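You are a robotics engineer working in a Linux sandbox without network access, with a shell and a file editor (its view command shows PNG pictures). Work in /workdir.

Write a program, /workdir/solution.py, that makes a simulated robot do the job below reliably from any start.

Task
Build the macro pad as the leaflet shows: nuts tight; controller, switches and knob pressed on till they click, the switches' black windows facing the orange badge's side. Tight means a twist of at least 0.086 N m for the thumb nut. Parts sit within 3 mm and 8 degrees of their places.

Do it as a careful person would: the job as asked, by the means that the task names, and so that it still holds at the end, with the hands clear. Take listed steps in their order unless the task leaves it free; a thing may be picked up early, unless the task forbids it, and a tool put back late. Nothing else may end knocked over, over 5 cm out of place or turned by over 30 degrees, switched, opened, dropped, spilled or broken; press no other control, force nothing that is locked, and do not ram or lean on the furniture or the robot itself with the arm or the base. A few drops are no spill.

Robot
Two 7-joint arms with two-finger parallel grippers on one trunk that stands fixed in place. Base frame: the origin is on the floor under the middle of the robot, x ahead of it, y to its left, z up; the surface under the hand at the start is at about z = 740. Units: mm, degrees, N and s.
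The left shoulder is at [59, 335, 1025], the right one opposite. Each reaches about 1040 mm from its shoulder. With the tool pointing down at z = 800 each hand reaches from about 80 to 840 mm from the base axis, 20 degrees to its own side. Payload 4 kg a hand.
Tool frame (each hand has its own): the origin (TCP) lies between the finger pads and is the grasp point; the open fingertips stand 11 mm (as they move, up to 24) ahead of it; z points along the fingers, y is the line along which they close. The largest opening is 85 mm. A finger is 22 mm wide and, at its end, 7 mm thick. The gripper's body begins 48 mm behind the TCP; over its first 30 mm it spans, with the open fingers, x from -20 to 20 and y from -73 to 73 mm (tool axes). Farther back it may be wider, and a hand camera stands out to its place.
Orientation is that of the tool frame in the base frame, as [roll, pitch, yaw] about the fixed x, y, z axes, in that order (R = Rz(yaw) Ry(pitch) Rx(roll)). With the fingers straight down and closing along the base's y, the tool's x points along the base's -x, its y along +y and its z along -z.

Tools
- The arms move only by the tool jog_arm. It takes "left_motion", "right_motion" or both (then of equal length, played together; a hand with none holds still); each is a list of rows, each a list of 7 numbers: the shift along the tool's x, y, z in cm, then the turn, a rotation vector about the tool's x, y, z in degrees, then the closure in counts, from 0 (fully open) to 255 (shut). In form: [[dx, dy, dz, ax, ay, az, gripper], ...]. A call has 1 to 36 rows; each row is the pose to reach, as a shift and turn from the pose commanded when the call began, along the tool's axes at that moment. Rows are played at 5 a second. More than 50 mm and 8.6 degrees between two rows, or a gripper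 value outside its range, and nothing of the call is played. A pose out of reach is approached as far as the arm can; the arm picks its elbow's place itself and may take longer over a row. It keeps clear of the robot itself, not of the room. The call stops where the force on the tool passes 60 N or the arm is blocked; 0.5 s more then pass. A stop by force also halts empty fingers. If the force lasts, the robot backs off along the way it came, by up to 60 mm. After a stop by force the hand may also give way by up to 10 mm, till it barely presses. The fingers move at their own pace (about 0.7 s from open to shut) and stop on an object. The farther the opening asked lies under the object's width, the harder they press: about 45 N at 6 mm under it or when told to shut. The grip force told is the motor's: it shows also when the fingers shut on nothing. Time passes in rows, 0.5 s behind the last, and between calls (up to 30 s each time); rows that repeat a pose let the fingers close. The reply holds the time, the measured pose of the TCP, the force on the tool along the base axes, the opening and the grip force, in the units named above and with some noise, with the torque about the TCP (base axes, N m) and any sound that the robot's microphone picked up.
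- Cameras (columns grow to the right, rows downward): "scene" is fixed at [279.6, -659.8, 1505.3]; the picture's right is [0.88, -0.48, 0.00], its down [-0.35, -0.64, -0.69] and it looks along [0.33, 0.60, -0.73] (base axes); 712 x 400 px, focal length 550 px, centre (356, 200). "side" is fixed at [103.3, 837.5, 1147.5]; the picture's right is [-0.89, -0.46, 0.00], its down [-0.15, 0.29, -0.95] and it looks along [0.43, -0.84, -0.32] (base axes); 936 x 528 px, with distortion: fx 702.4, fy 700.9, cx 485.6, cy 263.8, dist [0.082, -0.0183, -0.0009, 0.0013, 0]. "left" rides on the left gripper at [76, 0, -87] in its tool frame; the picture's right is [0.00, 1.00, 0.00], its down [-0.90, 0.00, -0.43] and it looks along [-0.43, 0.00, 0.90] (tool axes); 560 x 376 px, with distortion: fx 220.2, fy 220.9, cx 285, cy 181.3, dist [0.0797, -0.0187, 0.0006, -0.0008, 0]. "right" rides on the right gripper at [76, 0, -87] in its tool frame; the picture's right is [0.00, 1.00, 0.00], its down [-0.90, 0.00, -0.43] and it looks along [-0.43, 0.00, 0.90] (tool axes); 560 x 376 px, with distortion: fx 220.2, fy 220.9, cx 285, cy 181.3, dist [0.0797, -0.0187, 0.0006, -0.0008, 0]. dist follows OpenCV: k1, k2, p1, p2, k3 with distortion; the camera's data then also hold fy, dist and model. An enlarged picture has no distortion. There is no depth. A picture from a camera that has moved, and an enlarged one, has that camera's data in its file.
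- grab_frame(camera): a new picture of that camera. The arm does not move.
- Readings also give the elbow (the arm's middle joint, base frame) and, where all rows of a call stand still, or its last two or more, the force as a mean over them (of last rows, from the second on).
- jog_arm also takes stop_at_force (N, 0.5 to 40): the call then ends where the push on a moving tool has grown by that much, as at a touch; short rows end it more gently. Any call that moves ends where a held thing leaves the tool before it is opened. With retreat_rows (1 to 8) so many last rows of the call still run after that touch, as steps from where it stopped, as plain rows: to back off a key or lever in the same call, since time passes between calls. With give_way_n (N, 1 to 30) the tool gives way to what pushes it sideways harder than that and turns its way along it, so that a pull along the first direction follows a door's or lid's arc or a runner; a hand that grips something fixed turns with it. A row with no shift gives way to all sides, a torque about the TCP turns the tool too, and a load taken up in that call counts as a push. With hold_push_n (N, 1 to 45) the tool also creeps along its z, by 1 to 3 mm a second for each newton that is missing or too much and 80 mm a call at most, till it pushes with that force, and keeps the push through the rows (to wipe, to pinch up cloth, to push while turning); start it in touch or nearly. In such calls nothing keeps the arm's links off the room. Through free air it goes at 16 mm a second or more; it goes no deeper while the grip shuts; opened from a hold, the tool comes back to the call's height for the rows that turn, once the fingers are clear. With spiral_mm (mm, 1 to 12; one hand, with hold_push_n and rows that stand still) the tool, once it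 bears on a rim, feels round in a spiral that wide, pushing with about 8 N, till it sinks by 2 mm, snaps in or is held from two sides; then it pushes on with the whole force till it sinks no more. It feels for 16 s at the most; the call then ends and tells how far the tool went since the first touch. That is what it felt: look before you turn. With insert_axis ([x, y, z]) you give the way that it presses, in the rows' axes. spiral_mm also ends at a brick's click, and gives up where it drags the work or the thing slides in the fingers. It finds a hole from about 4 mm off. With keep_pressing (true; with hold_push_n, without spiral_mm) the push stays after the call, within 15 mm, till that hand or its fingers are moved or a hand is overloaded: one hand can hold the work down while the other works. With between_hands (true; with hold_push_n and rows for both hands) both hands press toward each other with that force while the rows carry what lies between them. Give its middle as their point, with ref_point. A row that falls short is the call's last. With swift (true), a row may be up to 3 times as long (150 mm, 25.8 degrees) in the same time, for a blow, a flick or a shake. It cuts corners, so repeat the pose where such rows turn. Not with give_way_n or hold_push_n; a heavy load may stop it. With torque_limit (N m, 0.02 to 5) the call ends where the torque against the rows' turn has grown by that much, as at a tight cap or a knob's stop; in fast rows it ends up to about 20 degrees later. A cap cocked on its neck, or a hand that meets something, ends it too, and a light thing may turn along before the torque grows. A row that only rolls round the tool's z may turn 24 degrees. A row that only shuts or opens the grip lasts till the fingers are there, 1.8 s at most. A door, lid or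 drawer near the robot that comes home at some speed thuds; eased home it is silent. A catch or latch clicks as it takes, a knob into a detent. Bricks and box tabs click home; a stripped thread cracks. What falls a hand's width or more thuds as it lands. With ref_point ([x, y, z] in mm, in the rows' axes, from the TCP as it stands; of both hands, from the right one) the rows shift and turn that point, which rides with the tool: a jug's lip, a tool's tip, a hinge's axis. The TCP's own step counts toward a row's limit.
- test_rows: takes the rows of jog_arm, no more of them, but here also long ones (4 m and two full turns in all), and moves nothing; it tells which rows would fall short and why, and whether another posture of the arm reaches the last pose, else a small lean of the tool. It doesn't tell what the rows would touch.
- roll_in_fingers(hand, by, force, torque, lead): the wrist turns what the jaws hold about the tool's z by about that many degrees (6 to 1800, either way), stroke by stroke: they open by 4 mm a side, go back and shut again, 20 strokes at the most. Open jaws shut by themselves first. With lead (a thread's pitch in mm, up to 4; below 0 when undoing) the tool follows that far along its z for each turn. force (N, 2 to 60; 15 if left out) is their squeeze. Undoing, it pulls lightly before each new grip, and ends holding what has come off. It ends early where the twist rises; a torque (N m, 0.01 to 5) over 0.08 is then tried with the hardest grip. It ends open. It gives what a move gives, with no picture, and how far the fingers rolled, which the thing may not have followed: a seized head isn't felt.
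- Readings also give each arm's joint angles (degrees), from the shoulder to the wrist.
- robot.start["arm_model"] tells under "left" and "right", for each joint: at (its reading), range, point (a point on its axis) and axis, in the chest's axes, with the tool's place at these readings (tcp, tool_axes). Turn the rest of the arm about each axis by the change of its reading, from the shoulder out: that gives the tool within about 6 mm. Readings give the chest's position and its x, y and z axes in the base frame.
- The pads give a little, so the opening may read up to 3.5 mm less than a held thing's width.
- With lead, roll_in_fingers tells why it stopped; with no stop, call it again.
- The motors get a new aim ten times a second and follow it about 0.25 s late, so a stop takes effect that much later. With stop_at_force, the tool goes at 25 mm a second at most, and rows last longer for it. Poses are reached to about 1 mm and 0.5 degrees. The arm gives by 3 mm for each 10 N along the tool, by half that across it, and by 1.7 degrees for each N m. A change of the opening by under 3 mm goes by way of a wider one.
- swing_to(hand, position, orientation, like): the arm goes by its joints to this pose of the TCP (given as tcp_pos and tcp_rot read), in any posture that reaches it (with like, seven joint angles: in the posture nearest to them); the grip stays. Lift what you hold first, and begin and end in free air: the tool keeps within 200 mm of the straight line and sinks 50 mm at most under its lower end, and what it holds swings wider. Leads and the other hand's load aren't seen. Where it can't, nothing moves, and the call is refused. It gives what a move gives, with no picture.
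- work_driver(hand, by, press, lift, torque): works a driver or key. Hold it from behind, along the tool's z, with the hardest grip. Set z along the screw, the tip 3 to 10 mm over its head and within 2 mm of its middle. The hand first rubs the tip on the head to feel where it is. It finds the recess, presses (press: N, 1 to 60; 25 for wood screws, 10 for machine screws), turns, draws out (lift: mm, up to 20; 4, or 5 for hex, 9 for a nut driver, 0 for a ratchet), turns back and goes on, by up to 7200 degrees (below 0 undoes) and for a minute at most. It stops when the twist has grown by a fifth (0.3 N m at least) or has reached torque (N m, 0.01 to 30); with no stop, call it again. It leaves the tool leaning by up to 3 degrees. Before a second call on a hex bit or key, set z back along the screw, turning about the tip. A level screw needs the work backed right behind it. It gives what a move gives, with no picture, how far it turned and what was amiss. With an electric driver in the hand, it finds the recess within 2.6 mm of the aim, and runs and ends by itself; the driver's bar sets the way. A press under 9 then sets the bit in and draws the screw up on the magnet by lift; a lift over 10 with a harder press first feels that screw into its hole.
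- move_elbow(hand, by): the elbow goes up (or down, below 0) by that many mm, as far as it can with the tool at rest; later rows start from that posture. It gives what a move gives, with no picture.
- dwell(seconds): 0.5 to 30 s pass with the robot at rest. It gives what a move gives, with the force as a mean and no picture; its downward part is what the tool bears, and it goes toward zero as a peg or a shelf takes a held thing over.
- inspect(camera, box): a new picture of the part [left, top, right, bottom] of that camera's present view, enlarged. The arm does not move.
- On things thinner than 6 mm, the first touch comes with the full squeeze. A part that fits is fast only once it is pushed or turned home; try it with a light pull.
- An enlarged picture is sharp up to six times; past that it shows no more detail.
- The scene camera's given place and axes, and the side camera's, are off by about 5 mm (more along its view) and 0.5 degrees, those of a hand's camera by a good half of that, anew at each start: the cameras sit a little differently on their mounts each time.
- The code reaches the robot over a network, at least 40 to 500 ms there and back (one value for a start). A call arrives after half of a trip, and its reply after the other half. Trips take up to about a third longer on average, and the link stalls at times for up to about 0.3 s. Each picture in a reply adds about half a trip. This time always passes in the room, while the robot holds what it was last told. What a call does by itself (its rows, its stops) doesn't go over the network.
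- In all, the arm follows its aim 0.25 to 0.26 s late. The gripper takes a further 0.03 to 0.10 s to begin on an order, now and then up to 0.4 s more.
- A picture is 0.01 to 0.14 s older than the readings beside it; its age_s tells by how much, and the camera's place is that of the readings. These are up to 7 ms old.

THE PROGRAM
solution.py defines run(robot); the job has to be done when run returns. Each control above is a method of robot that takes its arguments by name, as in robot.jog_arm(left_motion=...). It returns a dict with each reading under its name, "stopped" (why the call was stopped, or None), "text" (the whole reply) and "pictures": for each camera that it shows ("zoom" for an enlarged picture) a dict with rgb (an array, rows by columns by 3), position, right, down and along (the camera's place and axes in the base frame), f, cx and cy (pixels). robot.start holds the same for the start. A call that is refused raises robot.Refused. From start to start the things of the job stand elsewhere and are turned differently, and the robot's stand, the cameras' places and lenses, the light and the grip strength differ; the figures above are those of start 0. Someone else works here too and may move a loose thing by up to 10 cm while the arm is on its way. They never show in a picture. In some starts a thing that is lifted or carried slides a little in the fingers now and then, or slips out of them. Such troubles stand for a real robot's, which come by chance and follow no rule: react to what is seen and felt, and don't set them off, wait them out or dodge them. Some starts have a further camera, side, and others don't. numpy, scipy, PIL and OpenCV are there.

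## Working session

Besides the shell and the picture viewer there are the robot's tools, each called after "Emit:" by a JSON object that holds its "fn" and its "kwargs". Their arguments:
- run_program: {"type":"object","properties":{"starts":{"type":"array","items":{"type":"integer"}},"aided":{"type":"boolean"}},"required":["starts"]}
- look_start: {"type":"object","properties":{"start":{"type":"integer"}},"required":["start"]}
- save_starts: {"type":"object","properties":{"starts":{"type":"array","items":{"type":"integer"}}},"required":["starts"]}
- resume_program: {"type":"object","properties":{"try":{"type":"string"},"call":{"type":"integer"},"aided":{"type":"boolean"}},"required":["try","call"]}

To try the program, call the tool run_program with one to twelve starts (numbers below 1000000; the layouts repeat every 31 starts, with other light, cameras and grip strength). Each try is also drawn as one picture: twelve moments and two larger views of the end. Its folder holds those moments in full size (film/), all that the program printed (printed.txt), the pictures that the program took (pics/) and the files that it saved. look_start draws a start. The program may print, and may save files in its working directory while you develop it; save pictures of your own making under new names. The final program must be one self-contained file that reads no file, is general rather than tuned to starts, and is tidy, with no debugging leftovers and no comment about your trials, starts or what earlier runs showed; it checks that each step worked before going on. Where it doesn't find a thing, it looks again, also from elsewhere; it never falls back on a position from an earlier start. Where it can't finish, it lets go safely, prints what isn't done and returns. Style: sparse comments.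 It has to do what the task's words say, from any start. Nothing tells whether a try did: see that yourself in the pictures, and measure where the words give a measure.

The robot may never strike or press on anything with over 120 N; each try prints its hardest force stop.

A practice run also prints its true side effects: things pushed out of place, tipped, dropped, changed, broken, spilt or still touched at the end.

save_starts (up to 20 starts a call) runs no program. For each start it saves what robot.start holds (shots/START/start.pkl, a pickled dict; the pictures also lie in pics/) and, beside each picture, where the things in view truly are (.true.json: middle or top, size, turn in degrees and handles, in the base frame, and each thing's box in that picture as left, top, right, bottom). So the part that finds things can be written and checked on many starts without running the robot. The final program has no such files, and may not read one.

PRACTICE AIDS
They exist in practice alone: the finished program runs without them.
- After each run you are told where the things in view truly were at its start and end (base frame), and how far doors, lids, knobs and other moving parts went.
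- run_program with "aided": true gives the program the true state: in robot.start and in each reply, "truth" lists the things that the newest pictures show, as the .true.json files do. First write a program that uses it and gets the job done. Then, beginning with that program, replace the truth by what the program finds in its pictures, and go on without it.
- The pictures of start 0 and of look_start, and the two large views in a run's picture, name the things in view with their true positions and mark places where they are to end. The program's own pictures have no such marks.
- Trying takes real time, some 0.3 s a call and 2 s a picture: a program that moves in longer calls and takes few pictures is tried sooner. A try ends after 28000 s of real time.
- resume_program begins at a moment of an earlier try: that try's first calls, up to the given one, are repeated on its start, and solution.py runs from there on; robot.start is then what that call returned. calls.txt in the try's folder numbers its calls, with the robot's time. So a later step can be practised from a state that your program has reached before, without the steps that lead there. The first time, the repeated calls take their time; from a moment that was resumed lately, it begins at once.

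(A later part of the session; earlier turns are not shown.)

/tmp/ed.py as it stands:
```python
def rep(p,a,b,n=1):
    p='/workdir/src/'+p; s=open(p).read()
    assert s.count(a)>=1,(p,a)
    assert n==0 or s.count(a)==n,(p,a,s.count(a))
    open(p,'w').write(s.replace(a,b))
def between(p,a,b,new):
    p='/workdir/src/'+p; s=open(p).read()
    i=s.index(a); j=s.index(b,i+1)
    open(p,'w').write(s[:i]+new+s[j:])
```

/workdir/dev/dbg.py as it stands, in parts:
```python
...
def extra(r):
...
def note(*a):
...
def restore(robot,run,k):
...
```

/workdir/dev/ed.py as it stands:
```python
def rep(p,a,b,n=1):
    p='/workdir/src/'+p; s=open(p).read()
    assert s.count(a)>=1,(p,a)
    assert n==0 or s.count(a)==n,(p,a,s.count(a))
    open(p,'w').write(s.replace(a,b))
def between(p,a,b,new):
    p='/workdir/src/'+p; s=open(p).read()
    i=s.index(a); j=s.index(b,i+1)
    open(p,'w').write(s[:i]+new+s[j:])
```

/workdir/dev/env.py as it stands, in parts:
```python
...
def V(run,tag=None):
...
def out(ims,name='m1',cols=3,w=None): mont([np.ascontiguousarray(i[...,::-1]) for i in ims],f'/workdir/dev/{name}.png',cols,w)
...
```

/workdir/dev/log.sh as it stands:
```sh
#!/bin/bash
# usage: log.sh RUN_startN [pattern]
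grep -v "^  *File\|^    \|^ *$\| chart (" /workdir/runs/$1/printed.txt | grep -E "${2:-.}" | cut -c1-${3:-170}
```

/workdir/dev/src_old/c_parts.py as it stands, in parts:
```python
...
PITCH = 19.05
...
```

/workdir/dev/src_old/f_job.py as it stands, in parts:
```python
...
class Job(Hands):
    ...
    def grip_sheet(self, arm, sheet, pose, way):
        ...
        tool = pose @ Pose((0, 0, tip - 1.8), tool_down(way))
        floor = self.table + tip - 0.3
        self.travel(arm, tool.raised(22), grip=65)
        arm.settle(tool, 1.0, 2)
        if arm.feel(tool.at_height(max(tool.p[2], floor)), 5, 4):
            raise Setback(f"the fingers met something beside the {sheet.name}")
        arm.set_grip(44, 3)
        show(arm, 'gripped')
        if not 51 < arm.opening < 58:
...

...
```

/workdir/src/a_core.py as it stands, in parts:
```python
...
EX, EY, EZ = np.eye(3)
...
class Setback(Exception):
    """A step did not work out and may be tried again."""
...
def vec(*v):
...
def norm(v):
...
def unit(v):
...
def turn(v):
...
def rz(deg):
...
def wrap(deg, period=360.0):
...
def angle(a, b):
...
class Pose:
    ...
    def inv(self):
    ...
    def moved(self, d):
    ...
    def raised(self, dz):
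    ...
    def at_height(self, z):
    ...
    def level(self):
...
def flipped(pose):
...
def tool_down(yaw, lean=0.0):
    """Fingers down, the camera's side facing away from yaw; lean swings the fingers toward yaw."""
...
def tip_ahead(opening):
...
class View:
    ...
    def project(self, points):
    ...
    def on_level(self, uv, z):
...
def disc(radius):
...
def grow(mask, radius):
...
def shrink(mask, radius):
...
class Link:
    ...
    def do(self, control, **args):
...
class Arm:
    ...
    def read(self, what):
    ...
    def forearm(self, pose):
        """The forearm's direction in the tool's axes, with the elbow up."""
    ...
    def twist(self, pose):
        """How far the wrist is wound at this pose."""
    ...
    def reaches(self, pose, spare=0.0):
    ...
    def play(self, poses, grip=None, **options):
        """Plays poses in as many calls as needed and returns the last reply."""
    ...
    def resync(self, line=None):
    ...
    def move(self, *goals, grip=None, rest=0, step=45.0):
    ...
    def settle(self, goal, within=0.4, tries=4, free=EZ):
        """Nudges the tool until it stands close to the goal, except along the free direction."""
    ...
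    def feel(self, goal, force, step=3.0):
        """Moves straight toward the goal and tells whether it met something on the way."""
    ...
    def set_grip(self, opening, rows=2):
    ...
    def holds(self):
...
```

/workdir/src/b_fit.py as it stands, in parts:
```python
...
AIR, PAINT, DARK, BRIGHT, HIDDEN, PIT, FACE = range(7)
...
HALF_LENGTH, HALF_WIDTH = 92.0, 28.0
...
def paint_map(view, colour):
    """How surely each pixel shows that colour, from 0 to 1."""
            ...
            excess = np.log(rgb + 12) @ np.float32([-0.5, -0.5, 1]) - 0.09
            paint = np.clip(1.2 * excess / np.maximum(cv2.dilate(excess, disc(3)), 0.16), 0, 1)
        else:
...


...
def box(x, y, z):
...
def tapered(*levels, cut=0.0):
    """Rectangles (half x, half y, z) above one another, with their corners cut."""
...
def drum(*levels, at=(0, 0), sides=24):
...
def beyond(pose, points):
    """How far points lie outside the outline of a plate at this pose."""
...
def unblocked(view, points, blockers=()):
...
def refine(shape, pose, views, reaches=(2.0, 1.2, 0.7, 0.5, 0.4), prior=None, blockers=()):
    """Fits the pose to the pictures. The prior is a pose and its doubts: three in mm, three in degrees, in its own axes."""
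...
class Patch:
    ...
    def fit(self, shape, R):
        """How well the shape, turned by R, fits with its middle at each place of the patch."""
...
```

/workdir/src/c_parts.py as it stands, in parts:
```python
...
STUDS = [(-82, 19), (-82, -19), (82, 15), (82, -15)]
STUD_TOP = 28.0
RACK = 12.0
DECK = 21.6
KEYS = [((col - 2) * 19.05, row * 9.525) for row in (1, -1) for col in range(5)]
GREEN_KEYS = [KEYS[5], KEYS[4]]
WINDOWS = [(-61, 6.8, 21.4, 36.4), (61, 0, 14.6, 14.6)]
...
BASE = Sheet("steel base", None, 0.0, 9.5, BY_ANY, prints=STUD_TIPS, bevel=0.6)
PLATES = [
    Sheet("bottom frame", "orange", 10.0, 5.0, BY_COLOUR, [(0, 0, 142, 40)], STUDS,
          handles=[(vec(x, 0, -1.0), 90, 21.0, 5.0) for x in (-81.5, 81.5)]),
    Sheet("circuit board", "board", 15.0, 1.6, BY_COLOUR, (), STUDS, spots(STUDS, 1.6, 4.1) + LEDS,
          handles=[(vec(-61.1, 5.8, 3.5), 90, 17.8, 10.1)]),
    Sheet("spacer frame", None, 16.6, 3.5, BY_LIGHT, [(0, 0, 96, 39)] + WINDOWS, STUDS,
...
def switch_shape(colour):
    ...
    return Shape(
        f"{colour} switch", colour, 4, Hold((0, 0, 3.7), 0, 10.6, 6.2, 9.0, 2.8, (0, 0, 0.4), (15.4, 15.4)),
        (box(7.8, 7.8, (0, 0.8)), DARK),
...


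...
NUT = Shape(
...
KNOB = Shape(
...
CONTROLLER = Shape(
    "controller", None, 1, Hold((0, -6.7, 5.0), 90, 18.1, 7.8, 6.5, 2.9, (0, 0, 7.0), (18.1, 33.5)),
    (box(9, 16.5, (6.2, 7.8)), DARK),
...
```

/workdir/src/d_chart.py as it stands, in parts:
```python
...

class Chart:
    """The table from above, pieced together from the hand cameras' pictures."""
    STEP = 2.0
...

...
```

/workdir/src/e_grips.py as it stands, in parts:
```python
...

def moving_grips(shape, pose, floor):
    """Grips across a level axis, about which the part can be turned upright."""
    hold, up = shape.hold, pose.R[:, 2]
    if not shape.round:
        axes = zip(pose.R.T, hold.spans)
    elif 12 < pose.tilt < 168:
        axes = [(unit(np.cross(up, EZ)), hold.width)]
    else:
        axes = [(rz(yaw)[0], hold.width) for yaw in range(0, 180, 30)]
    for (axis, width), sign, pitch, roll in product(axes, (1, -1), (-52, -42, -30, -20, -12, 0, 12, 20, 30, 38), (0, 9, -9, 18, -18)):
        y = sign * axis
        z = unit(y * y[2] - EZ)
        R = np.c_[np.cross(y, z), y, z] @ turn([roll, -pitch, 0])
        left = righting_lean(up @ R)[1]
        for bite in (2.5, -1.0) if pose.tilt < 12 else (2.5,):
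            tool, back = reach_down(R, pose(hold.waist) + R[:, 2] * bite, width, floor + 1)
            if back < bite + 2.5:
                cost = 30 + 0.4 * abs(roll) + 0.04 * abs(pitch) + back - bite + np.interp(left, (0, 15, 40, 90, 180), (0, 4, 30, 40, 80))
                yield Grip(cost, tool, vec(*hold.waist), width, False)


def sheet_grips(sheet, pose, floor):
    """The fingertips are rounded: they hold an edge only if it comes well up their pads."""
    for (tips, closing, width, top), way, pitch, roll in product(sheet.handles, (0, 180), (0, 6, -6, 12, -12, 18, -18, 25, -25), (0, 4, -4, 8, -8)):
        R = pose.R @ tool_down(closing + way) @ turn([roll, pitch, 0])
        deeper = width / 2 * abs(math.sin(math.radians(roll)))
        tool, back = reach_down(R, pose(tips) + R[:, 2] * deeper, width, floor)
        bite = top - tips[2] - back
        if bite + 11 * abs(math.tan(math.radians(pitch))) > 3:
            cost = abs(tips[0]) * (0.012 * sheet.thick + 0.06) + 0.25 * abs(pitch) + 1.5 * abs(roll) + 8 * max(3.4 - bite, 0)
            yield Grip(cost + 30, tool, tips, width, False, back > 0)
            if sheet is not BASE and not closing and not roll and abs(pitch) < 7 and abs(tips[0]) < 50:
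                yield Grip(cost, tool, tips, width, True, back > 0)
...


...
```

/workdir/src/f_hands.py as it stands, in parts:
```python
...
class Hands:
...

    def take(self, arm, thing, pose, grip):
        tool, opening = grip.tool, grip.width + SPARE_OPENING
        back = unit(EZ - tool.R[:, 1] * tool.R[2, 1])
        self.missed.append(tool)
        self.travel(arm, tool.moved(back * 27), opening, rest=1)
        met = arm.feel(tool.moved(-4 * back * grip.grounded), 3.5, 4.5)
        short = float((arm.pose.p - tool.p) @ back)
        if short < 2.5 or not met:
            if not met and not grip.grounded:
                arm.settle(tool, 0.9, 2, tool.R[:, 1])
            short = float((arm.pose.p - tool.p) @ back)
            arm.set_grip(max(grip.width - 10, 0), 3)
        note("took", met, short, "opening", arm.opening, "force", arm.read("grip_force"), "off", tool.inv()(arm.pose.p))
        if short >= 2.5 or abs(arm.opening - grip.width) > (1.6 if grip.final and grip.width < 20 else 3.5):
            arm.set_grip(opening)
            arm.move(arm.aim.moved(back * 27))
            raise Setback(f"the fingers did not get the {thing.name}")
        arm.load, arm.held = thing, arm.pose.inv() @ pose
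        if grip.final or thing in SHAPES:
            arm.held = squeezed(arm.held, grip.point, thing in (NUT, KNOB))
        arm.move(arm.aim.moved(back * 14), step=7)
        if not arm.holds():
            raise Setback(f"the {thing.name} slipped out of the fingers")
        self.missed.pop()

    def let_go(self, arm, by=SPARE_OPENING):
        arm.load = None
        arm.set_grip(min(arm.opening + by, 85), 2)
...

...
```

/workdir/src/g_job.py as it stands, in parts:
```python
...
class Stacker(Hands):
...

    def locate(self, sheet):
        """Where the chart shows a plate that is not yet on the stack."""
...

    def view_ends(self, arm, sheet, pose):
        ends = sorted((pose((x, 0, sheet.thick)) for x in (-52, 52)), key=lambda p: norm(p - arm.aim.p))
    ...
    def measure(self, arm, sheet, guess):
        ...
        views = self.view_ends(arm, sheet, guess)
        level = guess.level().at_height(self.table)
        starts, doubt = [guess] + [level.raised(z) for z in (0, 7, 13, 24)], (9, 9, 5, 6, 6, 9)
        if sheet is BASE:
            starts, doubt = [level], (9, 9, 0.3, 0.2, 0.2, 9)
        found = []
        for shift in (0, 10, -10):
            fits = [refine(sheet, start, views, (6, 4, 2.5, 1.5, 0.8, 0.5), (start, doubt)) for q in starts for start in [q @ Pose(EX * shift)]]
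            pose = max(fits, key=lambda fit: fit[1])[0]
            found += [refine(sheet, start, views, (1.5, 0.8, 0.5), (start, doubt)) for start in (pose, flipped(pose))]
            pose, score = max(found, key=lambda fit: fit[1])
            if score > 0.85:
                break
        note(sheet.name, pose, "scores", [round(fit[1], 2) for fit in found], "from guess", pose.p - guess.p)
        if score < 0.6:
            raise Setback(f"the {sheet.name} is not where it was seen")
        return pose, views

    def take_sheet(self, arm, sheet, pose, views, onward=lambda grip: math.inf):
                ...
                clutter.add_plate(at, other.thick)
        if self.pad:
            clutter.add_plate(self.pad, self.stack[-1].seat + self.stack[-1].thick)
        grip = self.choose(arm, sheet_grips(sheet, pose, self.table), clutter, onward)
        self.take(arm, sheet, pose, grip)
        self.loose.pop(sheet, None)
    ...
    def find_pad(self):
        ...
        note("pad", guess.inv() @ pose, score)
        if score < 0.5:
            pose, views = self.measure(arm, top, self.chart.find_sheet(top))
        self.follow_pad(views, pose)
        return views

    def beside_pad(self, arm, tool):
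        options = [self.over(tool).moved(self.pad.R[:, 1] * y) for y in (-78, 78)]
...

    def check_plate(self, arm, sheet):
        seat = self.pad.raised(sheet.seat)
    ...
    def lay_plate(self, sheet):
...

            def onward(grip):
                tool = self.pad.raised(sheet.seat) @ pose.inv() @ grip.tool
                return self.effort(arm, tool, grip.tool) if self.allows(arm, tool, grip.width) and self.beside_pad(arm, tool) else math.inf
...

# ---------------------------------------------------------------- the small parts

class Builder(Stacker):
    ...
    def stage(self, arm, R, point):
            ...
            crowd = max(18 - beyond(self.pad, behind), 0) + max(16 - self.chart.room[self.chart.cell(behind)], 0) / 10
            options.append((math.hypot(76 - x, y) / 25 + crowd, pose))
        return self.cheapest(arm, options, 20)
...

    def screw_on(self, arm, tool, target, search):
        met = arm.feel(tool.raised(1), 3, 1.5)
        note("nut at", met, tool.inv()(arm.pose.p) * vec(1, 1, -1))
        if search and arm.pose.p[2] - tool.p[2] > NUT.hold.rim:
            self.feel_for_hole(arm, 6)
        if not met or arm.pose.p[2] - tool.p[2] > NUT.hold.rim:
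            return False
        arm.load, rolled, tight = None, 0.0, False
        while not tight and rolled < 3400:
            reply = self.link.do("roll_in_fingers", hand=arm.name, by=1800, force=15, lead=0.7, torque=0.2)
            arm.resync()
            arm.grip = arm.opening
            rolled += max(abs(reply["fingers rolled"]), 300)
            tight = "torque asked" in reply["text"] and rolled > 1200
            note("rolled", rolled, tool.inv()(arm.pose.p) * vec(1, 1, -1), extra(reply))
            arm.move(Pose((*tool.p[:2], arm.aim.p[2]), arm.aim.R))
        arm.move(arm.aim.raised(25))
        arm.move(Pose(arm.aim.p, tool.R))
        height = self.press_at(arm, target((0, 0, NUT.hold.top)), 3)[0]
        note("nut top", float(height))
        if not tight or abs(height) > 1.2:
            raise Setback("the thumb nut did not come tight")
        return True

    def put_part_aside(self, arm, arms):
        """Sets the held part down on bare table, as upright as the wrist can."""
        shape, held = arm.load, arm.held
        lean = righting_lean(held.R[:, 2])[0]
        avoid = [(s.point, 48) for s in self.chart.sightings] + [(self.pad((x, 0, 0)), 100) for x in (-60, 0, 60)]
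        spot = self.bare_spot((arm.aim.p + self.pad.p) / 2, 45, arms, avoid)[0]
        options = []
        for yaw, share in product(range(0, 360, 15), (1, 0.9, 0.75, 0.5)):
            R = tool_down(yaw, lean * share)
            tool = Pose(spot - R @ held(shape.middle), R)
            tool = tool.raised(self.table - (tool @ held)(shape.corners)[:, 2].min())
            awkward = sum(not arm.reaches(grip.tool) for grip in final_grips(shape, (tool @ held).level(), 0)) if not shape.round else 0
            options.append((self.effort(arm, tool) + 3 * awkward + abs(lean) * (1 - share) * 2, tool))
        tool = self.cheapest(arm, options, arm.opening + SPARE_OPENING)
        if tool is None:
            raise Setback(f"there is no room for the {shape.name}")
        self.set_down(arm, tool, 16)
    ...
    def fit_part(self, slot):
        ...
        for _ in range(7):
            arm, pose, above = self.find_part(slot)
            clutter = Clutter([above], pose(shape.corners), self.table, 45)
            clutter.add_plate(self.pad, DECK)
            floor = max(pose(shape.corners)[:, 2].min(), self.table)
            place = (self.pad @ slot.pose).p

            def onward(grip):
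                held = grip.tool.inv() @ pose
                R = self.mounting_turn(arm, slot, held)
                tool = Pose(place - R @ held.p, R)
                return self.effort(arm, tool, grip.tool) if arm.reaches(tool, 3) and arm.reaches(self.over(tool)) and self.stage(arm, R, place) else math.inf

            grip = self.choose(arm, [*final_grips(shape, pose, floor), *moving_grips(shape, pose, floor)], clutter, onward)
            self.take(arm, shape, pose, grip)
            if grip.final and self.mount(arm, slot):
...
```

```bash
cd /workdir && cat > dev/t.py <<'E'
exec(open('/workdir/dev/env.py').read())
class R:
    class Refused(Exception): pass
    start=pickle.load(open('/workdir/shots/3/start.pkl','rb'))
job=restore(R(),'025_start3',15); arm=job.arms[1]
print(job.pad)
for (x,y,yaw),k in (((530,-258,50.6),6),((445,-145,32.9),8),((475,116,90.8),9),((596,-273,37.4),12)):
    pose=Pose((x,y,748.3),rz(yaw)); slot=SLOTS[k]; place=(job.pad@slot.pose).p
    for g in final_grips(YELLOW,pose,740):
        held=g.tool.inv()@pose; Rm=job.mounting_turn(arm,slot,held); tool=Pose(place-Rm@held.p,Rm)
        for arm in job.arms:
          print(arm.name,x,y,'pick',round(arm.twist(g.tool)),round(angle(arm.forearm(g.tool),EZ)),job.allows(arm,g.tool,19),'mount',round(arm.twist(tool)),round(angle(arm.forearm(tool),EZ)),arm.reaches(tool,3),job.stage(arm,Rm,place) is not None)
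E
python3 dev/t.py
```

```text
<[395.29   4.28 739.9 ] tilt 0.0 yaw -101.5>
left 530 -258 pick 102 95 False mount 306 42 True True
right 530 -258 pick 319 38 False mount 143 36 True True
left 530 -258 pick 282 95 False mount 126 42 True True
right 530 -258 pick 139 38 True mount 323 36 False False
left 445 -145 pick 84 57 True mount 300 39 True True
right 445 -145 pick -7 32 False mount 147 42 True True
left 445 -145 pick 264 57 True mount 120 39 True True
right 445 -145 pick 173 32 True mount 327 42 False False
left 475 116 pick 119 37 True mount 302 40 True True
right 475 116 pick 317 57 False mount 146 40 True True
left 475 116 pick 299 37 True mount 122 40 True True
right 475 116 pick 137 57 True mount 326 40 False False
left 596 -273 pick 86 94 False mount 304 38 True True
right 596 -273 pick 329 46 False mount 148 39 True True
left 596 -273 pick 266 94 False mount 124 38 True True
right 596 -273 pick 149 46 True mount 328 39 False False
```

```bash
cd /workdir && python3 -c "
import pickle
d=pickle.load(open('shots/3/start.pkl','rb'))
print([j['range'] for j in d['arm_model']['left']['joints']] if 'joints' in d['arm_model']['left'] else d['arm_model']['left'])
"; ls runs/025_start3 | head -40; head -c 1500 runs/025_start3/calls.txt; grep -h "SHORT" runs/02[1-5]*/printed.txt | head
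```

```text
{'at': [-36.24, 25.93, -66.71, 84.49, 23.77, 85.01, 149.63], 'range': [[-175.0, 175.0], [-126.0, 126.0], [-175.0, 175.0], [2.0, 145.0], [-175.0, 175.0], [-117.0, 117.0], [-175.0, 175.0]], 'point': [[60.0, 330.0, -128.4], [56.8, 334.3, 0.0], [127.2, 393.9, 189.2], [198.7, 443.1, 381.0], [375.1, 333.0, 365.7], [466.1, 279.6, 356.6], [466.2, 279.3, 189.1]], 'axis': [[0.0, 0.0, -1.0], [-0.5912, 0.8065, 0.0], [0.3527, 0.2585, 0.8993], [0.4325, 0.8073, -0.4016], [0.8598, -0.5033, -0.0857], [0.5052, 0.863, 0.0], [0.0011, -0.0006, -1.0]], 'slides': [False, False, False, False, False, False, False], 'tcp': [466.4, 279.2, 47.1], 'tool_axes': [[-1.0, -0.0004, -0.0011], [-0.0004, 1.0, -0.0006], [0.0011, -0.0006, -1.0]]}
calls.txt
chart_1.pkl
chart_2.pkl
chart_22.pkl
chart_3.pkl
chart_9.pkl
film
film.png
pics
printed.txt
solution.py
state_0.pkl
state_1.pkl
state_10.pkl
state_11.pkl
state_12.pkl
state_13.pkl
state_14.pkl
state_15.pkl
state_16.pkl
state_17.pkl
state_18.pkl
state_19.pkl
state_2.pkl
state_20.pkl
state_21.pkl
state_22.pkl
state_3.pkl
state_4.pkl
state_5.pkl
state_6.pkl
state_7.pkl
state_8.pkl
state_9.pkl
views.pkl
1 1.9 s jog_arm
2 2.1 s inspect
3 2.5 s inspect
4 4.7 s jog_arm
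5 4.9 s inspect
6 5.2 s inspect
7 7.0 s jog_arm
8 7.2 s inspect
9 7.6 s inspect
10 10.0 s jog_arm
11 10.2 s inspect
12 10.6 s inspect
13 12.4 s jog_arm
14 12.6 s inspect
15 12.9 s inspect
16 15.2 s jog_arm
17 15.3 s inspect
18 15.7 s inspect
19 24.7 s jog_arm
20 26.6 s jog_arm
21 29.1 s jog_arm
22 30.2 s jog_arm
23 31.5 s jog_arm
24 31.7 s inspect
25 33.5 s jog_arm
26 33.7 s inspect
27 35.8 s jog_arm
28 35.9 s inspect
29 39.8 s jog_arm
30 40.0 s inspect
31 43.6 s jog_arm
32 43.8 s inspect
33 45.6 s jog_arm
34 45.8 s inspect
35 56.3 s jog_arm
36 59.0 s jog_arm
37 61.5 s jog_arm
38 62.6 s jog_arm
39 63.9 s jog_arm
40 64.1 s inspect
41 66.0 s jog_arm
42 66.2 s inspect
43 68.2 s jog_arm
44 68.5 s inspect
45 72.3 s jog_arm
46 72.5 s inspect
47 76.1 s jog_arm
48 76.3 s inspect
49 78.1 s jog_arm
50 78.3 s inspect
51 97.2 s jog_arm
52 100.6 s jog_arm
53 100.8 s inspect
54 103.4 s jog_arm
55 103.6 s inspect
56 107.2 s jog_arm
57 109.1 s jog_arm
58 110.2 s jog_arm
59 111.9 s jog_arm
60 113.0 s jog_arm
61 116.8 s jog_arm
62 120.0 s jog_arm
63 121.3 s jog_arm
64 122.4 s jog_arm
65 124.7 s jog_arm
66 124.9 s inspect
67 127.0 s jog_arm
68 127.2 s inspect
69 130.6 s jog_arm
70 130.8 s inspect
71 132.9 s jog_arm
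72 133.1 s inspect
73 135.9 s jog_arm
74 137.8 s jog_arm
75 138.9 s jog_arm
76 140.6 s jog_arm
77 141.8 s jog_arm
78 145.3 s jog_arm
79 145.5 s inspect
80 147.1 s jog_arm
81 148.4 s jog_arm
82 149.5 s jog_arm
83 150.6 s 
```

```bash
cd /workdir && for r in runs/02[1-5]_start*; do echo "== $r: carries $(grep -c '] took' $r/printed.txt)"; grep -B3 "SLIP" $r/printed.txt | grep -E "SLIP|took|held|grip" | cut -c1-190; done
```

```text
== runs/021_start0: carries 10
== runs/021_start13: carries 11
== runs/021_start3: carries 11
== runs/021_start7: carries 13
== runs/022_start0: carries 0
== runs/023_start7: carries 0
== runs/024_start7: carries 0
== runs/025_start0: carries 14
[108 206s] grip left final cost 0.0 1.93 lean 0.2 at [ 0.    0.   -2.13] crowd 0.0
[111 214s] took False -0.25 opening 56.0 force 39.1 off [0.16 0.11 0.25]
[113 218s]    SLIP stopped in row 8 (left hand): the held thing left the tool; the commanded pose i [[464.3, 56.5, 828.7], [358.8, -445.2, 931.1]]
[350 988s] grip right final cost 0.0 4.74 lean 0.0 at [ 0.  -6.7  5. ] crowd 0.0
[353 996s] took False 0.6 opening 18.0 force 37.8 off [ 0.55  0.14 -0.9 ]
[355 1003s]    SLIP stopped in row 22 (right hand): the held thing left the tool; the commanded pose [[358.9, 447.0, 931.0], [466.9, 62.9, 827.8]]
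[427 1149s] took False -0.64 opening 11.2 force 45.0 off [0.3  0.4  0.34]
[431 1158s] held [-0.25 -0.04 -0.01] tilt 0.88 score 0.6 agree 0.51 view 146
[433 1161s]    SLIP heard: thud | stopped in row 3 (left hand): the held thing left the tool; the co [[530.6, 47.4, 822.9], [360.9, -445.7, 931.3]]
== runs/025_start13: carries 6
[73 145s] grip left final cost 0.0 8.03 lean 0.2 at [ 0.    0.   -1.15] crowd 0.0
[78 158s] took False -0.05 opening 56.1 force 34.2 off [-0.78  0.08  0.05]
[80 163s]    SLIP stopped in row 15 (left hand): the held thing left the tool; the commanded pose  [[485.5, 81.7, 828.0], [360.4, -445.3, 930.5]]
[154 284s] grip left final cost 0.0 6.94 lean 0.2 at [ 0.    0.   -2.13] crowd 0.0
[157 293s] took False -0.06 opening 55.9 force 35.1 off [-0.28  0.06 -0.04]
[159 299s]    SLIP stopped in row 19 (left hand): the held thing left the tool; the commanded pose  [[384.4, 37.5, 828.9], [359.2, -444.6, 928.4]]
== runs/025_start3: carries 23
[466 1090s] grip right final cost 0.0 8.39 lean 0.0 at [0.  0.  3.7] crowd 0.0
[470 1102s] took False -0.14 opening 10.4 force 40.2 off [ 0.16 -0.71 -0.96]
[471 1103s]    SLIP stopped in row 2 (right hand): the held thing left the tool; the commanded pose  [[358.1, 445.4, 930.3], [480.7, -194.1, 781.5]]
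== runs/025_start7: carries 7
[55 118s] grip left moving cost 30.0 30.43 lean 0.03 at [0.   0.   1.77] crowd 0.0
[59 127s] took False -0.03 opening 56.1 force 35.4 off [ 0.01  0.63 -0.17]
[61 131s]    SLIP stopped in row 7 (left hand): the held thing left the tool; the commanded pose i [[561.2, 63.4, 826.3], [359.6, -443.4, 929.7]]
```

```bash
cd /workdir/dev && python3 - <<'E'
from ed import *
rep('b_fit.py','cv2.dilate(excess, disc(3))','cv2.dilate(excess, np.ones((21, 21), np.uint8))')
rep('c_parts.py','Hold((0, -6.7, 5.0), 90','Hold((0, -6.7, 3.2), 90')
rep('c_parts.py','Hold((0, 0, 3.7), 0, 10.6,','Hold((0, 0, 3.0), 0, 11.3,')
# grips
between('e_grips.py','def moving_grips','def sheet_grips','''def moving_grips(shape, pose, floor):
    """Grips across a level axis, about which the part can be turned upright."""
    hold, up = shape.hold, pose.R[:, 2]
    if not shape.round:
        axes = zip(pose.R.T, hold.spans)
    elif 12 < pose.tilt < 168:
        axes = [(unit(np.cross(up, EZ)), hold.width)]
    else:
        axes = [(rz(yaw)[0], hold.width) for yaw in range(0, 180, 30)]
    for (axis, width), sign, pitch, roll in product(axes, (1, -1), (-52, -42, -30, -20, -12, 0, 12, 20, 30, 38), (0, 9, -9, 18, -18)):
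        y = sign * axis
        z = unit(y * y[2] - EZ)
        R = np.c_[np.cross(y, z), y, z] @ turn([roll, -pitch, 0])
        left = righting_lean(up @ R)[1]
        for bite, aside in product((2.5, -1.0) if pose.tilt < 12 else (2.5,), (0, 6, -6)):
            tool, back = reach_down(R, pose(hold.waist) + R @ vec(aside, 0, bite), width, floor + 1)
            if back < bite + 2.5 and abs(R[2, 1]) < 0.55:
                cost = 30 + 0.4 * abs(roll) + 0.04 * abs(pitch) + back - bite + 1.5 * abs(aside)
                yield Grip(cost + np.interp(left, (0, 15, 40, 90, 180), (0, 4, 30, 40, 80)), tool, vec(*hold.waist), width, False)


def rough_grips(shape, pose, floor):
    """Grips from above at any turn, to get a part out of a tight place."""
    corners = pose(shape.corners)
    for yaw, aside in product(range(0, 360, 15), (0, 6, -6)):
        R = tool_down(yaw)
        low, high = np.sort(corners @ R[:, 1])[[0, -1]]
        point = pose(shape.middle) + R @ vec(aside, (low + high) / 2 - pose(shape.middle) @ R[:, 1], 4)
        yield Grip(60 + 2 * (high - low) + abs(aside), reach_down(R, point, high - low, floor + 1)[0], shape.middle, high - low, False)


''')
between('f_hands.py','    def take(self, arm, thing, pose, grip):','    def let_go','''    def take(self, arm, thing, pose, grip):
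        tool, opening = grip.tool, grip.width + SPARE_OPENING
        back = unit(EZ - tool.R[:, 1] * tool.R[2, 1])
        self.missed.append(tool)
        self.travel(arm, tool.moved(back * 27), opening, rest=1)
        met = arm.feel(tool.moved(-4 * back * grip.grounded), 3.5, 4.5)
        if not met and not grip.grounded:
            arm.settle(tool, 0.6 if grip.final and thing in SHAPES else 1.0, 3, tool.R[:, 1])
        short = float((arm.pose.p - tool.p) @ back)
        rough = thing in SHAPES and not grip.final
        blocked = short > (3.5 if rough else 2.5)
        if not blocked:
            arm.set_grip(max(min(grip.width - 10, 4 if rough else 85), 0), 3)
        note("took", met, short, "opening", arm.opening, "force", arm.read("grip_force"), "off", tool.inv()(arm.pose.p))
        if blocked or not arm.holds() or abs(arm.opening - grip.width) > (12 if rough else 1.6 if thing in SHAPES else 3.5):
            arm.set_grip(opening)
            arm.move(arm.aim.moved(back * 27))
            raise Setback(f"the fingers did not get the {thing.name}")
        arm.load, arm.held = thing, arm.pose.inv() @ pose
        if grip.final or thing in SHAPES:
            arm.held = squeezed(arm.held, grip.point, thing in (NUT, KNOB))
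        arm.move(arm.aim.moved(back * 14), step=7)
        if not arm.holds():
            raise Setback(f"the {thing.name} slipped out of the fingers")
        self.missed.pop()

''')
# plates
between('g_job.py','    def locate(self, sheet):','    def view_ends','''    def due(self):
        """The plate that goes on next."""
        return next((sheet for sheet in [BASE] + PLATES if sheet not in self.stack), None)

    def locate(self, sheet):
        """Where the chart shows a plate that is not yet on the stack."""
        if sheet not in self.loose:
            others = [self.locate(plate) for plate in PLATES] if sheet is BASE else [] if sheet is self.due() else [self.pad]
            self.loose[sheet] = self.chart.find_sheet(sheet, [pose for pose in others if pose])
        return self.loose[sheet]

''')
between('g_job.py','        level = guess.level().at_height(self.table)\n','        note(sheet.name, pose, "scores"','''        level = guess.level().at_height(self.table)
        lying = [guess] + [level.raised(z) for z in (0, 7, 13, 24)]
        leaning = [level.raised(12) @ Pose((0, 0, 0), turn(tilt)) for tilt in ((0, 9, 0), (0, -9, 0), (18, 0, 0), (-18, 0, 0))]
        rounds = [(lying, 0), (leaning, 0), (lying, 10), (lying, -10), (lying[:3], 20), (lying[:3], -20), (lying[:3], 38), (lying[:3], -38)]
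        doubt = (9, 9, 5, 6, 6, 9)
        if sheet is BASE:
            rounds, doubt = [([level], shift) for shift in (0, 10, -10)], (9, 9, 0.3, 0.2, 0.2, 9)
        found = []
        for starts, shift in rounds:
            fits = [refine(sheet, start, views, (6, 4, 2.5, 1.5, 0.8, 0.5), (start, doubt)) for q in starts for start in [q @ Pose(EX * shift)]]
            pose = max(fits, key=lambda fit: fit[1])[0]
            found += [refine(sheet, start, views, (1.5, 0.8, 0.5), (start, doubt)) for start in (pose, flipped(pose))]
            pose, score = max(found, key=lambda fit: fit[1])
            if score > 0.82:
                break
''')
rep('g_job.py','''        if self.pad:
            clutter.add_plate(self.pad, self.stack[-1].seat + self.stack[-1].thick)
        grip = self.choose(arm, sheet_grips(sheet, pose, self.table), clutter, onward)
''','''        floor = self.table
        if self.pad:
            top = self.stack[-1].seat + self.stack[-1].thick
            clutter.add_plate(self.pad, top)
            floor += top * bool(np.abs(self.pad.inv()(pose(box(60, 0, (0,))))[:, 1]).max() < 6 and pose.p[2] > floor + top - 2)
        grip = self.choose(arm, sheet_grips(sheet, pose, floor), clutter, onward)
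''')
rep('g_job.py','''        if score < 0.5:
            pose, views = self.measure(arm, top, self.chart.find_sheet(top))
''','''        if score < 0.5:
            cover = self.due() and self.locate(self.due())
            if cover and norm((cover.p - self.pad.p)[:2]) < 70:
                return views
            pose, views = self.measure(arm, top, self.chart.find_sheet(top))
''')
between('g_job.py','    def check_plate(self, arm, sheet):','# ---------------------------------------------------------------- the small parts','''    def seat_plate(self, arm, sheet):
        """Tells whether the plate lies flat on the stack, if need be after a light press on its high end."""
        seat = self.pad.raised(sheet.seat)
        for _ in range(3):
            views = self.view_ends(arm, sheet, seat)
            starts = [seat @ Pose((0, 0, z), turn([0, pitch, 0])) for z, pitch in ((0, 0), (4, 0), (4, 3), (4, -3))]
            pose, score = max((refine(sheet, start, views, (2, 1.2, 0.7, 0.5), (start, (2, 2, 3, 3, 3, 2))) for start in starts), key=lambda fit: fit[1])
            ends = np.array([(-80, 0, sheet.thick), (80, 0, sheet.thick)])
            off = pose(ends) - seat(ends)
            note("laid", seat.inv() @ pose, score, "ends", off[:, 2])
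            if score < 0.6 or np.abs(off[:, :2]).max() > 2.5 or off[:, 2].min() < -2.5:
                break
            if off[:, 2].max() < 1.6:
                self.stack.append(sheet)
                self.loose.pop(sheet, None)
                self.follow_pad(views, pose)
                return True
            self.press_at(arm, pose(ends)[off[:, 2].argmax()], 6)
        return False

    def lay_plate(self, sheet):
        for _ in range(4):
            arm, pose, views = self.uncover(sheet, self.pad.p)
            if norm((pose.p - self.pad.p)[:2]) < 3 and abs(wrap(pose.yaw - self.pad.yaw)) < 3 and self.seat_plate(arm, sheet):
                return

            def onward(grip):
                tool = self.pad.raised(sheet.seat) @ pose.inv() @ grip.tool
                return self.effort(arm, tool, grip.tool) if self.allows(arm, tool, grip.width) and self.beside_pad(arm, tool) else math.inf

            if not (self.take_sheet(arm, sheet, pose, views, onward).final and self.lower_plate(arm, sheet)):
                self.put_sheet_aside(arm)
            elif self.seat_plate(arm, sheet):
                return
            else:
                break
        raise Setback(f"the {sheet.name} does not lie flat on the stack")


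''')
rep('g_job.py','options.append((math.hypot(76 - x, y) / 25 + crowd, pose))','options.append((math.hypot(76 - x, y) / 25 + crowd + norm(pose.p - arm.aim.p) / 80, pose))')
between('g_job.py','    def screw_on(self','    def put_part_aside','''    def screw_on(self, arm, tool, target, search):
        met = arm.feel(tool.raised(1), 3, 1.5)
        note("nut at", met, tool.inv()(arm.pose.p) * vec(1, 1, -1))
        if search and arm.pose.p[2] - tool.p[2] > NUT.hold.rim:
            self.feel_for_hole(arm, 6)
        if not met or arm.pose.p[2] - tool.p[2] > NUT.hold.rim:
            return False
        self.tighten(arm, target)
        return True

    @staticmethod
    def run_down(arm, strokes):
        """Spins the nut down its stud in quick strokes, with a light grip."""
        rolls = [*range(0, 145, 24), 144, *range(144, -145, -24), -144, *range(-144, 1, 24)]
        grips = [NUT.hold.width - 4] * 8 + [NUT.hold.width + 5.5] * 14 + [NUT.hold.width - 4] * 7
        for _ in range(strokes):
            poses = [Pose(arm.aim.p - EZ * PITCH * 0.8 * (k > 20), arm.aim.R @ rz(roll)) for k, roll in enumerate(rolls)]
            reply = arm.play(poses, grips, torque_limit=0.08)
            note("stroke", arm.pose.p, arm.force, arm.opening, arm.read("grip_force"), extra(reply))
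            if reply["stopped"] or reply["short"] or not arm.holds():
                return

    def tighten(self, arm, target):
        """Turns the nut between the fingers until it is tight, then feels whether its top is where it should be."""
        arm.load, begin = None, arm.aim
        height = begin.p[2] - tip_ahead(NUT.hold.width) - target(NUT.hold.tips)[2]
        self.run_down(arm, min(int(height / PITCH / 0.8 + 0.7), 7))
        for _ in range(4):
            arm.move(Pose((*begin.p[:2], arm.aim.p[2]), arm.aim.R))
            reply = self.link.do("roll_in_fingers", hand=arm.name, by=1500, force=15, lead=PITCH, torque=NUT_TWIST)
            arm.resync()
            arm.grip = arm.opening
            note("rolled", reply["fingers rolled"], arm.pose.p - begin.p, extra(reply))
            tight = "torque asked" in reply["text"]
            if tight or arm.pose.p[2] < begin.p[2] - height - 2.5:
                break
        arm.move(arm.aim.raised(25))
        arm.move(Pose(arm.aim.p, begin.R))
        height = self.press_at(arm, target((0, 0, NUT.hold.top)), 3)[0]
        note("nut top", float(height))
        if not tight or abs(height) > 1.2:
            raise Setback("the thumb nut did not come tight")

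    def finish_in_place(self, arm, slot, pose):
        """Tells whether a part that already sits in its slot could be made fast there."""
        shape, target = slot.shape, self.pad @ slot.pose
        off = target.inv() @ pose
        if norm(off.p[:2]) > 2 or off.tilt > 10 or off.p[2] > shape.hold.hover + 1.5 or (abs(off.yaw) > 8 and not shape.round):
            return False
        if shape is not NUT:
            height, clicked = self.press_at(arm, target((0, 0, shape.hold.top)), 30)
            note("pressed in place", float(height), clicked)
            return clicked or abs(height) < 1
        tool = Pose(pose(NUT.hold.tips) + EZ * tip_ahead(NUT.hold.width), self.mounting_turn(arm, slot, None))
        self.travel(arm, tool.raised(20), NUT.hold.width + 6)
        if arm.feel(tool, 3.5):
            return False
        self.tighten(arm, target)
        return True

''')
rep('c_parts.py','STUD_TOP = 28.0\n','STUD_TOP = 28.0\nPITCH = 0.7\nNUT_TWIST = 0.2\n')
between('g_job.py','            arm, pose, above = self.find_part(slot)\n','            def onward(grip):\n                held','''            arm, pose, above = self.find_part(slot)
            if self.finish_in_place(arm, slot, pose):
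                self.mounted.append(slot)
                return
            clutter = Clutter([above], pose(shape.corners), self.table, 45)
            clutter.add_plate(self.pad, DECK)
            floor = max(pose(shape.corners)[:, 2].min(), self.table + DECK * bool(beyond(self.pad, pose(shape.middle)) < 0))
            place = (self.pad @ slot.pose).p

''')
rep('g_job.py','''            grip = self.choose(arm, [*final_grips(shape, pose, floor), *moving_grips(shape, pose, floor)], clutter, onward)
''','''            grips = [grip for kind in (final_grips, moving_grips, rough_grips) for grip in kind(shape, pose, floor)]
            grip = self.choose(arm, grips, clutter, onward)
''')
E
cd /workdir; for s in 0 3; do dev/log.sh 025_start$s "STEP|stray|pad <" 120 | tail -8; done; python3 - <<'E'
exec(open('/workdir/dev/env.py').read())
for r in ('025_start0','025_start3'):
    print([(v.n,v.tag) for v in V(r) if v.tag.startswith('peek<view_ends') and v.n>55])
E
```

```text
[262 823s] STEP 12 thumb nut 4 call 262
[262 823s] STEP 13 controller call 262
[296 887s] pad <[-0.35 -0.94  0.03] tilt 0.0 yaw 0.6> 0.65
[296 887s] stray [-68.28  18.6   27.  ] {'green switch': 1.71}
[332 952s] pad <[ 0.23 -0.16 -0.05] tilt 0.0 yaw -0.3> 0.67
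[379 1044s] pad <[-0.23 -0.29 -0.19] tilt 0.0 yaw 0.1> 0.68
[379 1044s] stray [-68.77  18.48  27.  ] {'green switch': 1.7}
[416 1124s] STEP 14 green switch 1 call 416
[328 881s] STEP 16 yellow switch 1 call 328
[348 908s] STEP 17 yellow switch 2 call 348
[380 959s] STEP 18 yellow switch 3 call 380
[413 1012s] STEP 19 yellow switch 4 call 413
[433 1041s] STEP 20 yellow switch 5 call 433
[450 1065s] STEP 21 yellow switch 6 call 450
[496 1139s] pad <[-0.31 -0.09 -0.16] tilt 0.0 yaw 0.1> 0.75
[526 1195s] STEP 22 yellow switch 7 call 526
[(56, 'peek<view_ends'), (57, 'peek<view_ends'), (58, 'peek<view_ends'), (60, 'peek<view_ends'), (61, 'peek<view_ends'), (74, 'peek<view_ends'), (75, 'peek<view_ends'), (98, 'peek<view_ends'), (99, 'peek<view_ends'), (114, 'peek<view_ends'), (115, 'peek<view_ends'), (132, 'peek<view_ends'), (133, 'peek<view_ends')]
[(64, 'peek<view_ends'), (65, 'peek<view_ends'), (128, 'peek<view_ends'), (129, 'peek<view_ends')]
```

```bash
cd /workdir/dev && python3 - <<'E'
from ed import *
rep('d_chart.py','class Chart:\n','''def out_of_place(view, pad, mounted):
    """The pixels on and beside the pad whose colour differs from what has been built so far."""
    colours = ("", "any", "blue", "brass", "green", "red")
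    label = np.zeros(view.rgb.shape[:2], np.uint8)

    def draw(points, colour):
        cv2.fillConvexPoly(label, cv2.convexHull((view.project(points) * 16).astype(np.int32)), colours.index(colour), shift=4)

    draw(pad(box(HALF_LENGTH + 1, HALF_WIDTH + 1, (0, DECK))), "any")
    draw(pad(tapered((HALF_LENGTH - 0.5, HALF_WIDTH - 0.5, DECK), cut=4)), "blue")
    for x, y, w, h in WINDOWS + [(x, y, 14.4, 14.4) for x, y in KEYS]:
        draw(pad(box(w / 2, h / 2, (DECK, DECK + 3.6 * (h > 30))) + (x, y, 0)), "any")
    for points in [drum((2.6, DECK), (2.2, STUD_TOP), at=stud) for stud in STUDS] + [drum((3.6, DECK), (3.6, 35), at=(61, 0))]:
        draw(pad(points), "any")
    for slot in sorted(mounted, key=lambda slot: -norm(pad(slot.pose.p) - view.pos)):
        for solid in sorted(slot.shape.solids, key=lambda solid: solid.corners[:, 2].mean()):
            colour = {"yellow": "brass"}.get(slot.shape.colour, slot.shape.colour) if solid.shade in (PAINT, FACE) else ""
            if slot.pose(solid.corners)[:, 2].max() > DECK:
                draw(pad(slot.pose(solid.corners).clip((-np.inf, -np.inf, DECK))), "any" if solid.shade == PIT else colour)
    wrong = np.zeros(label.shape, bool)
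    for k, colour in list(enumerate(colours))[2:]:
        wrong |= (label == k) & (paint_map(view, colour) < 0.3)
    for k, colour in ((3, "yellow"), (4, "green"), (5, "red")):
        wrong |= (label != k) & (paint_map(view, colour) > 0.6) & ((label != 1) | (colour != "green"))
    return wrong


def spot_strays(view, pad, mounted):
    """Points on and beside the pad where something lies that does not belong there."""
    scale = view.f[0] / norm(view.pos - pad.p)
    wrong = shrink(grow(out_of_place(view, pad, mounted), int(0.3 * scale)), int(1.3 * scale))
    label, parts = components(grow(wrong, int(4 * scale)))
    points = []
    for k, _, middle in parts:
        point = view.on_level(middle, pad.p[2] + DECK + 5)
        if beyond(pad, point) > 1:
            point = view.on_level(middle, pad.p[2] + 10)
        if (wrong & (label == k)).sum() > 8 * scale ** 2 and beyond(pad, point) < 16 and unblocked(view, point + drum((5, 0), sides=6)).all():
            points.append(point)
    return points


class Chart:
''')
E
cd /workdir; cat > dev/t.py <<'E'
exec(open('/workdir/dev/env.py').read())
def load(run,k):
    class R:
        class Refused(Exception): pass
        start=pickle.load(open(f'/workdir/shots/{int(run.split("start")[1])%31}/start.pkl','rb'))
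    return restore(R(),run,k)
ims=[]
for run,k,ns in (('025_start0',13,(98,99,114,115,132,133)),('025_start3',21,(128,129,135)),('025_start3',9,(64,65,77))):
    job=load(run,k); vs=V(run)
    for n in ns:
        v=vs[n]; top=job.pad.raised(20.1)
        p,s=refine(PLATES[-1],top,[v],(3,2,1.2,.7,.5),(top,(3,3,.2,.1,.1,2)),job.blockers()); pad=p.level().at_height(job.table)
        w=out_of_place(v,pad,job.mounted); pts=spot_strays(v,pad,job.mounted); print(run,n,round(s,2),[pad.inv()(p).round() for p in pts])
        im=v.rgb.copy(); im[w]=im[w]*.5+vec(255,0,255)*.5
        for p in pts: cv2.circle(im,v.project(p).astype(int).tolist(),30,(0,255,255),2)
        ims.append(im)
out(ims,'m1',4,450)
E
python3 dev/t.py
```

```text
025_start0 98 0.9 []
025_start0 99 0.9 []
025_start0 114 0.9 []
025_start0 115 0.92 []
025_start0 132 0.9 []
025_start0 133 0.93 []
025_start3 128 0.93 []
025_start3 129 0.94 []
025_start3 135 0.91 []
025_start3 64 0.94 []
025_start3 65 0.94 []
025_start3 77 0.76 [array([-83.,  20.,  27.]), array([-83., -19.,  27.])]
```

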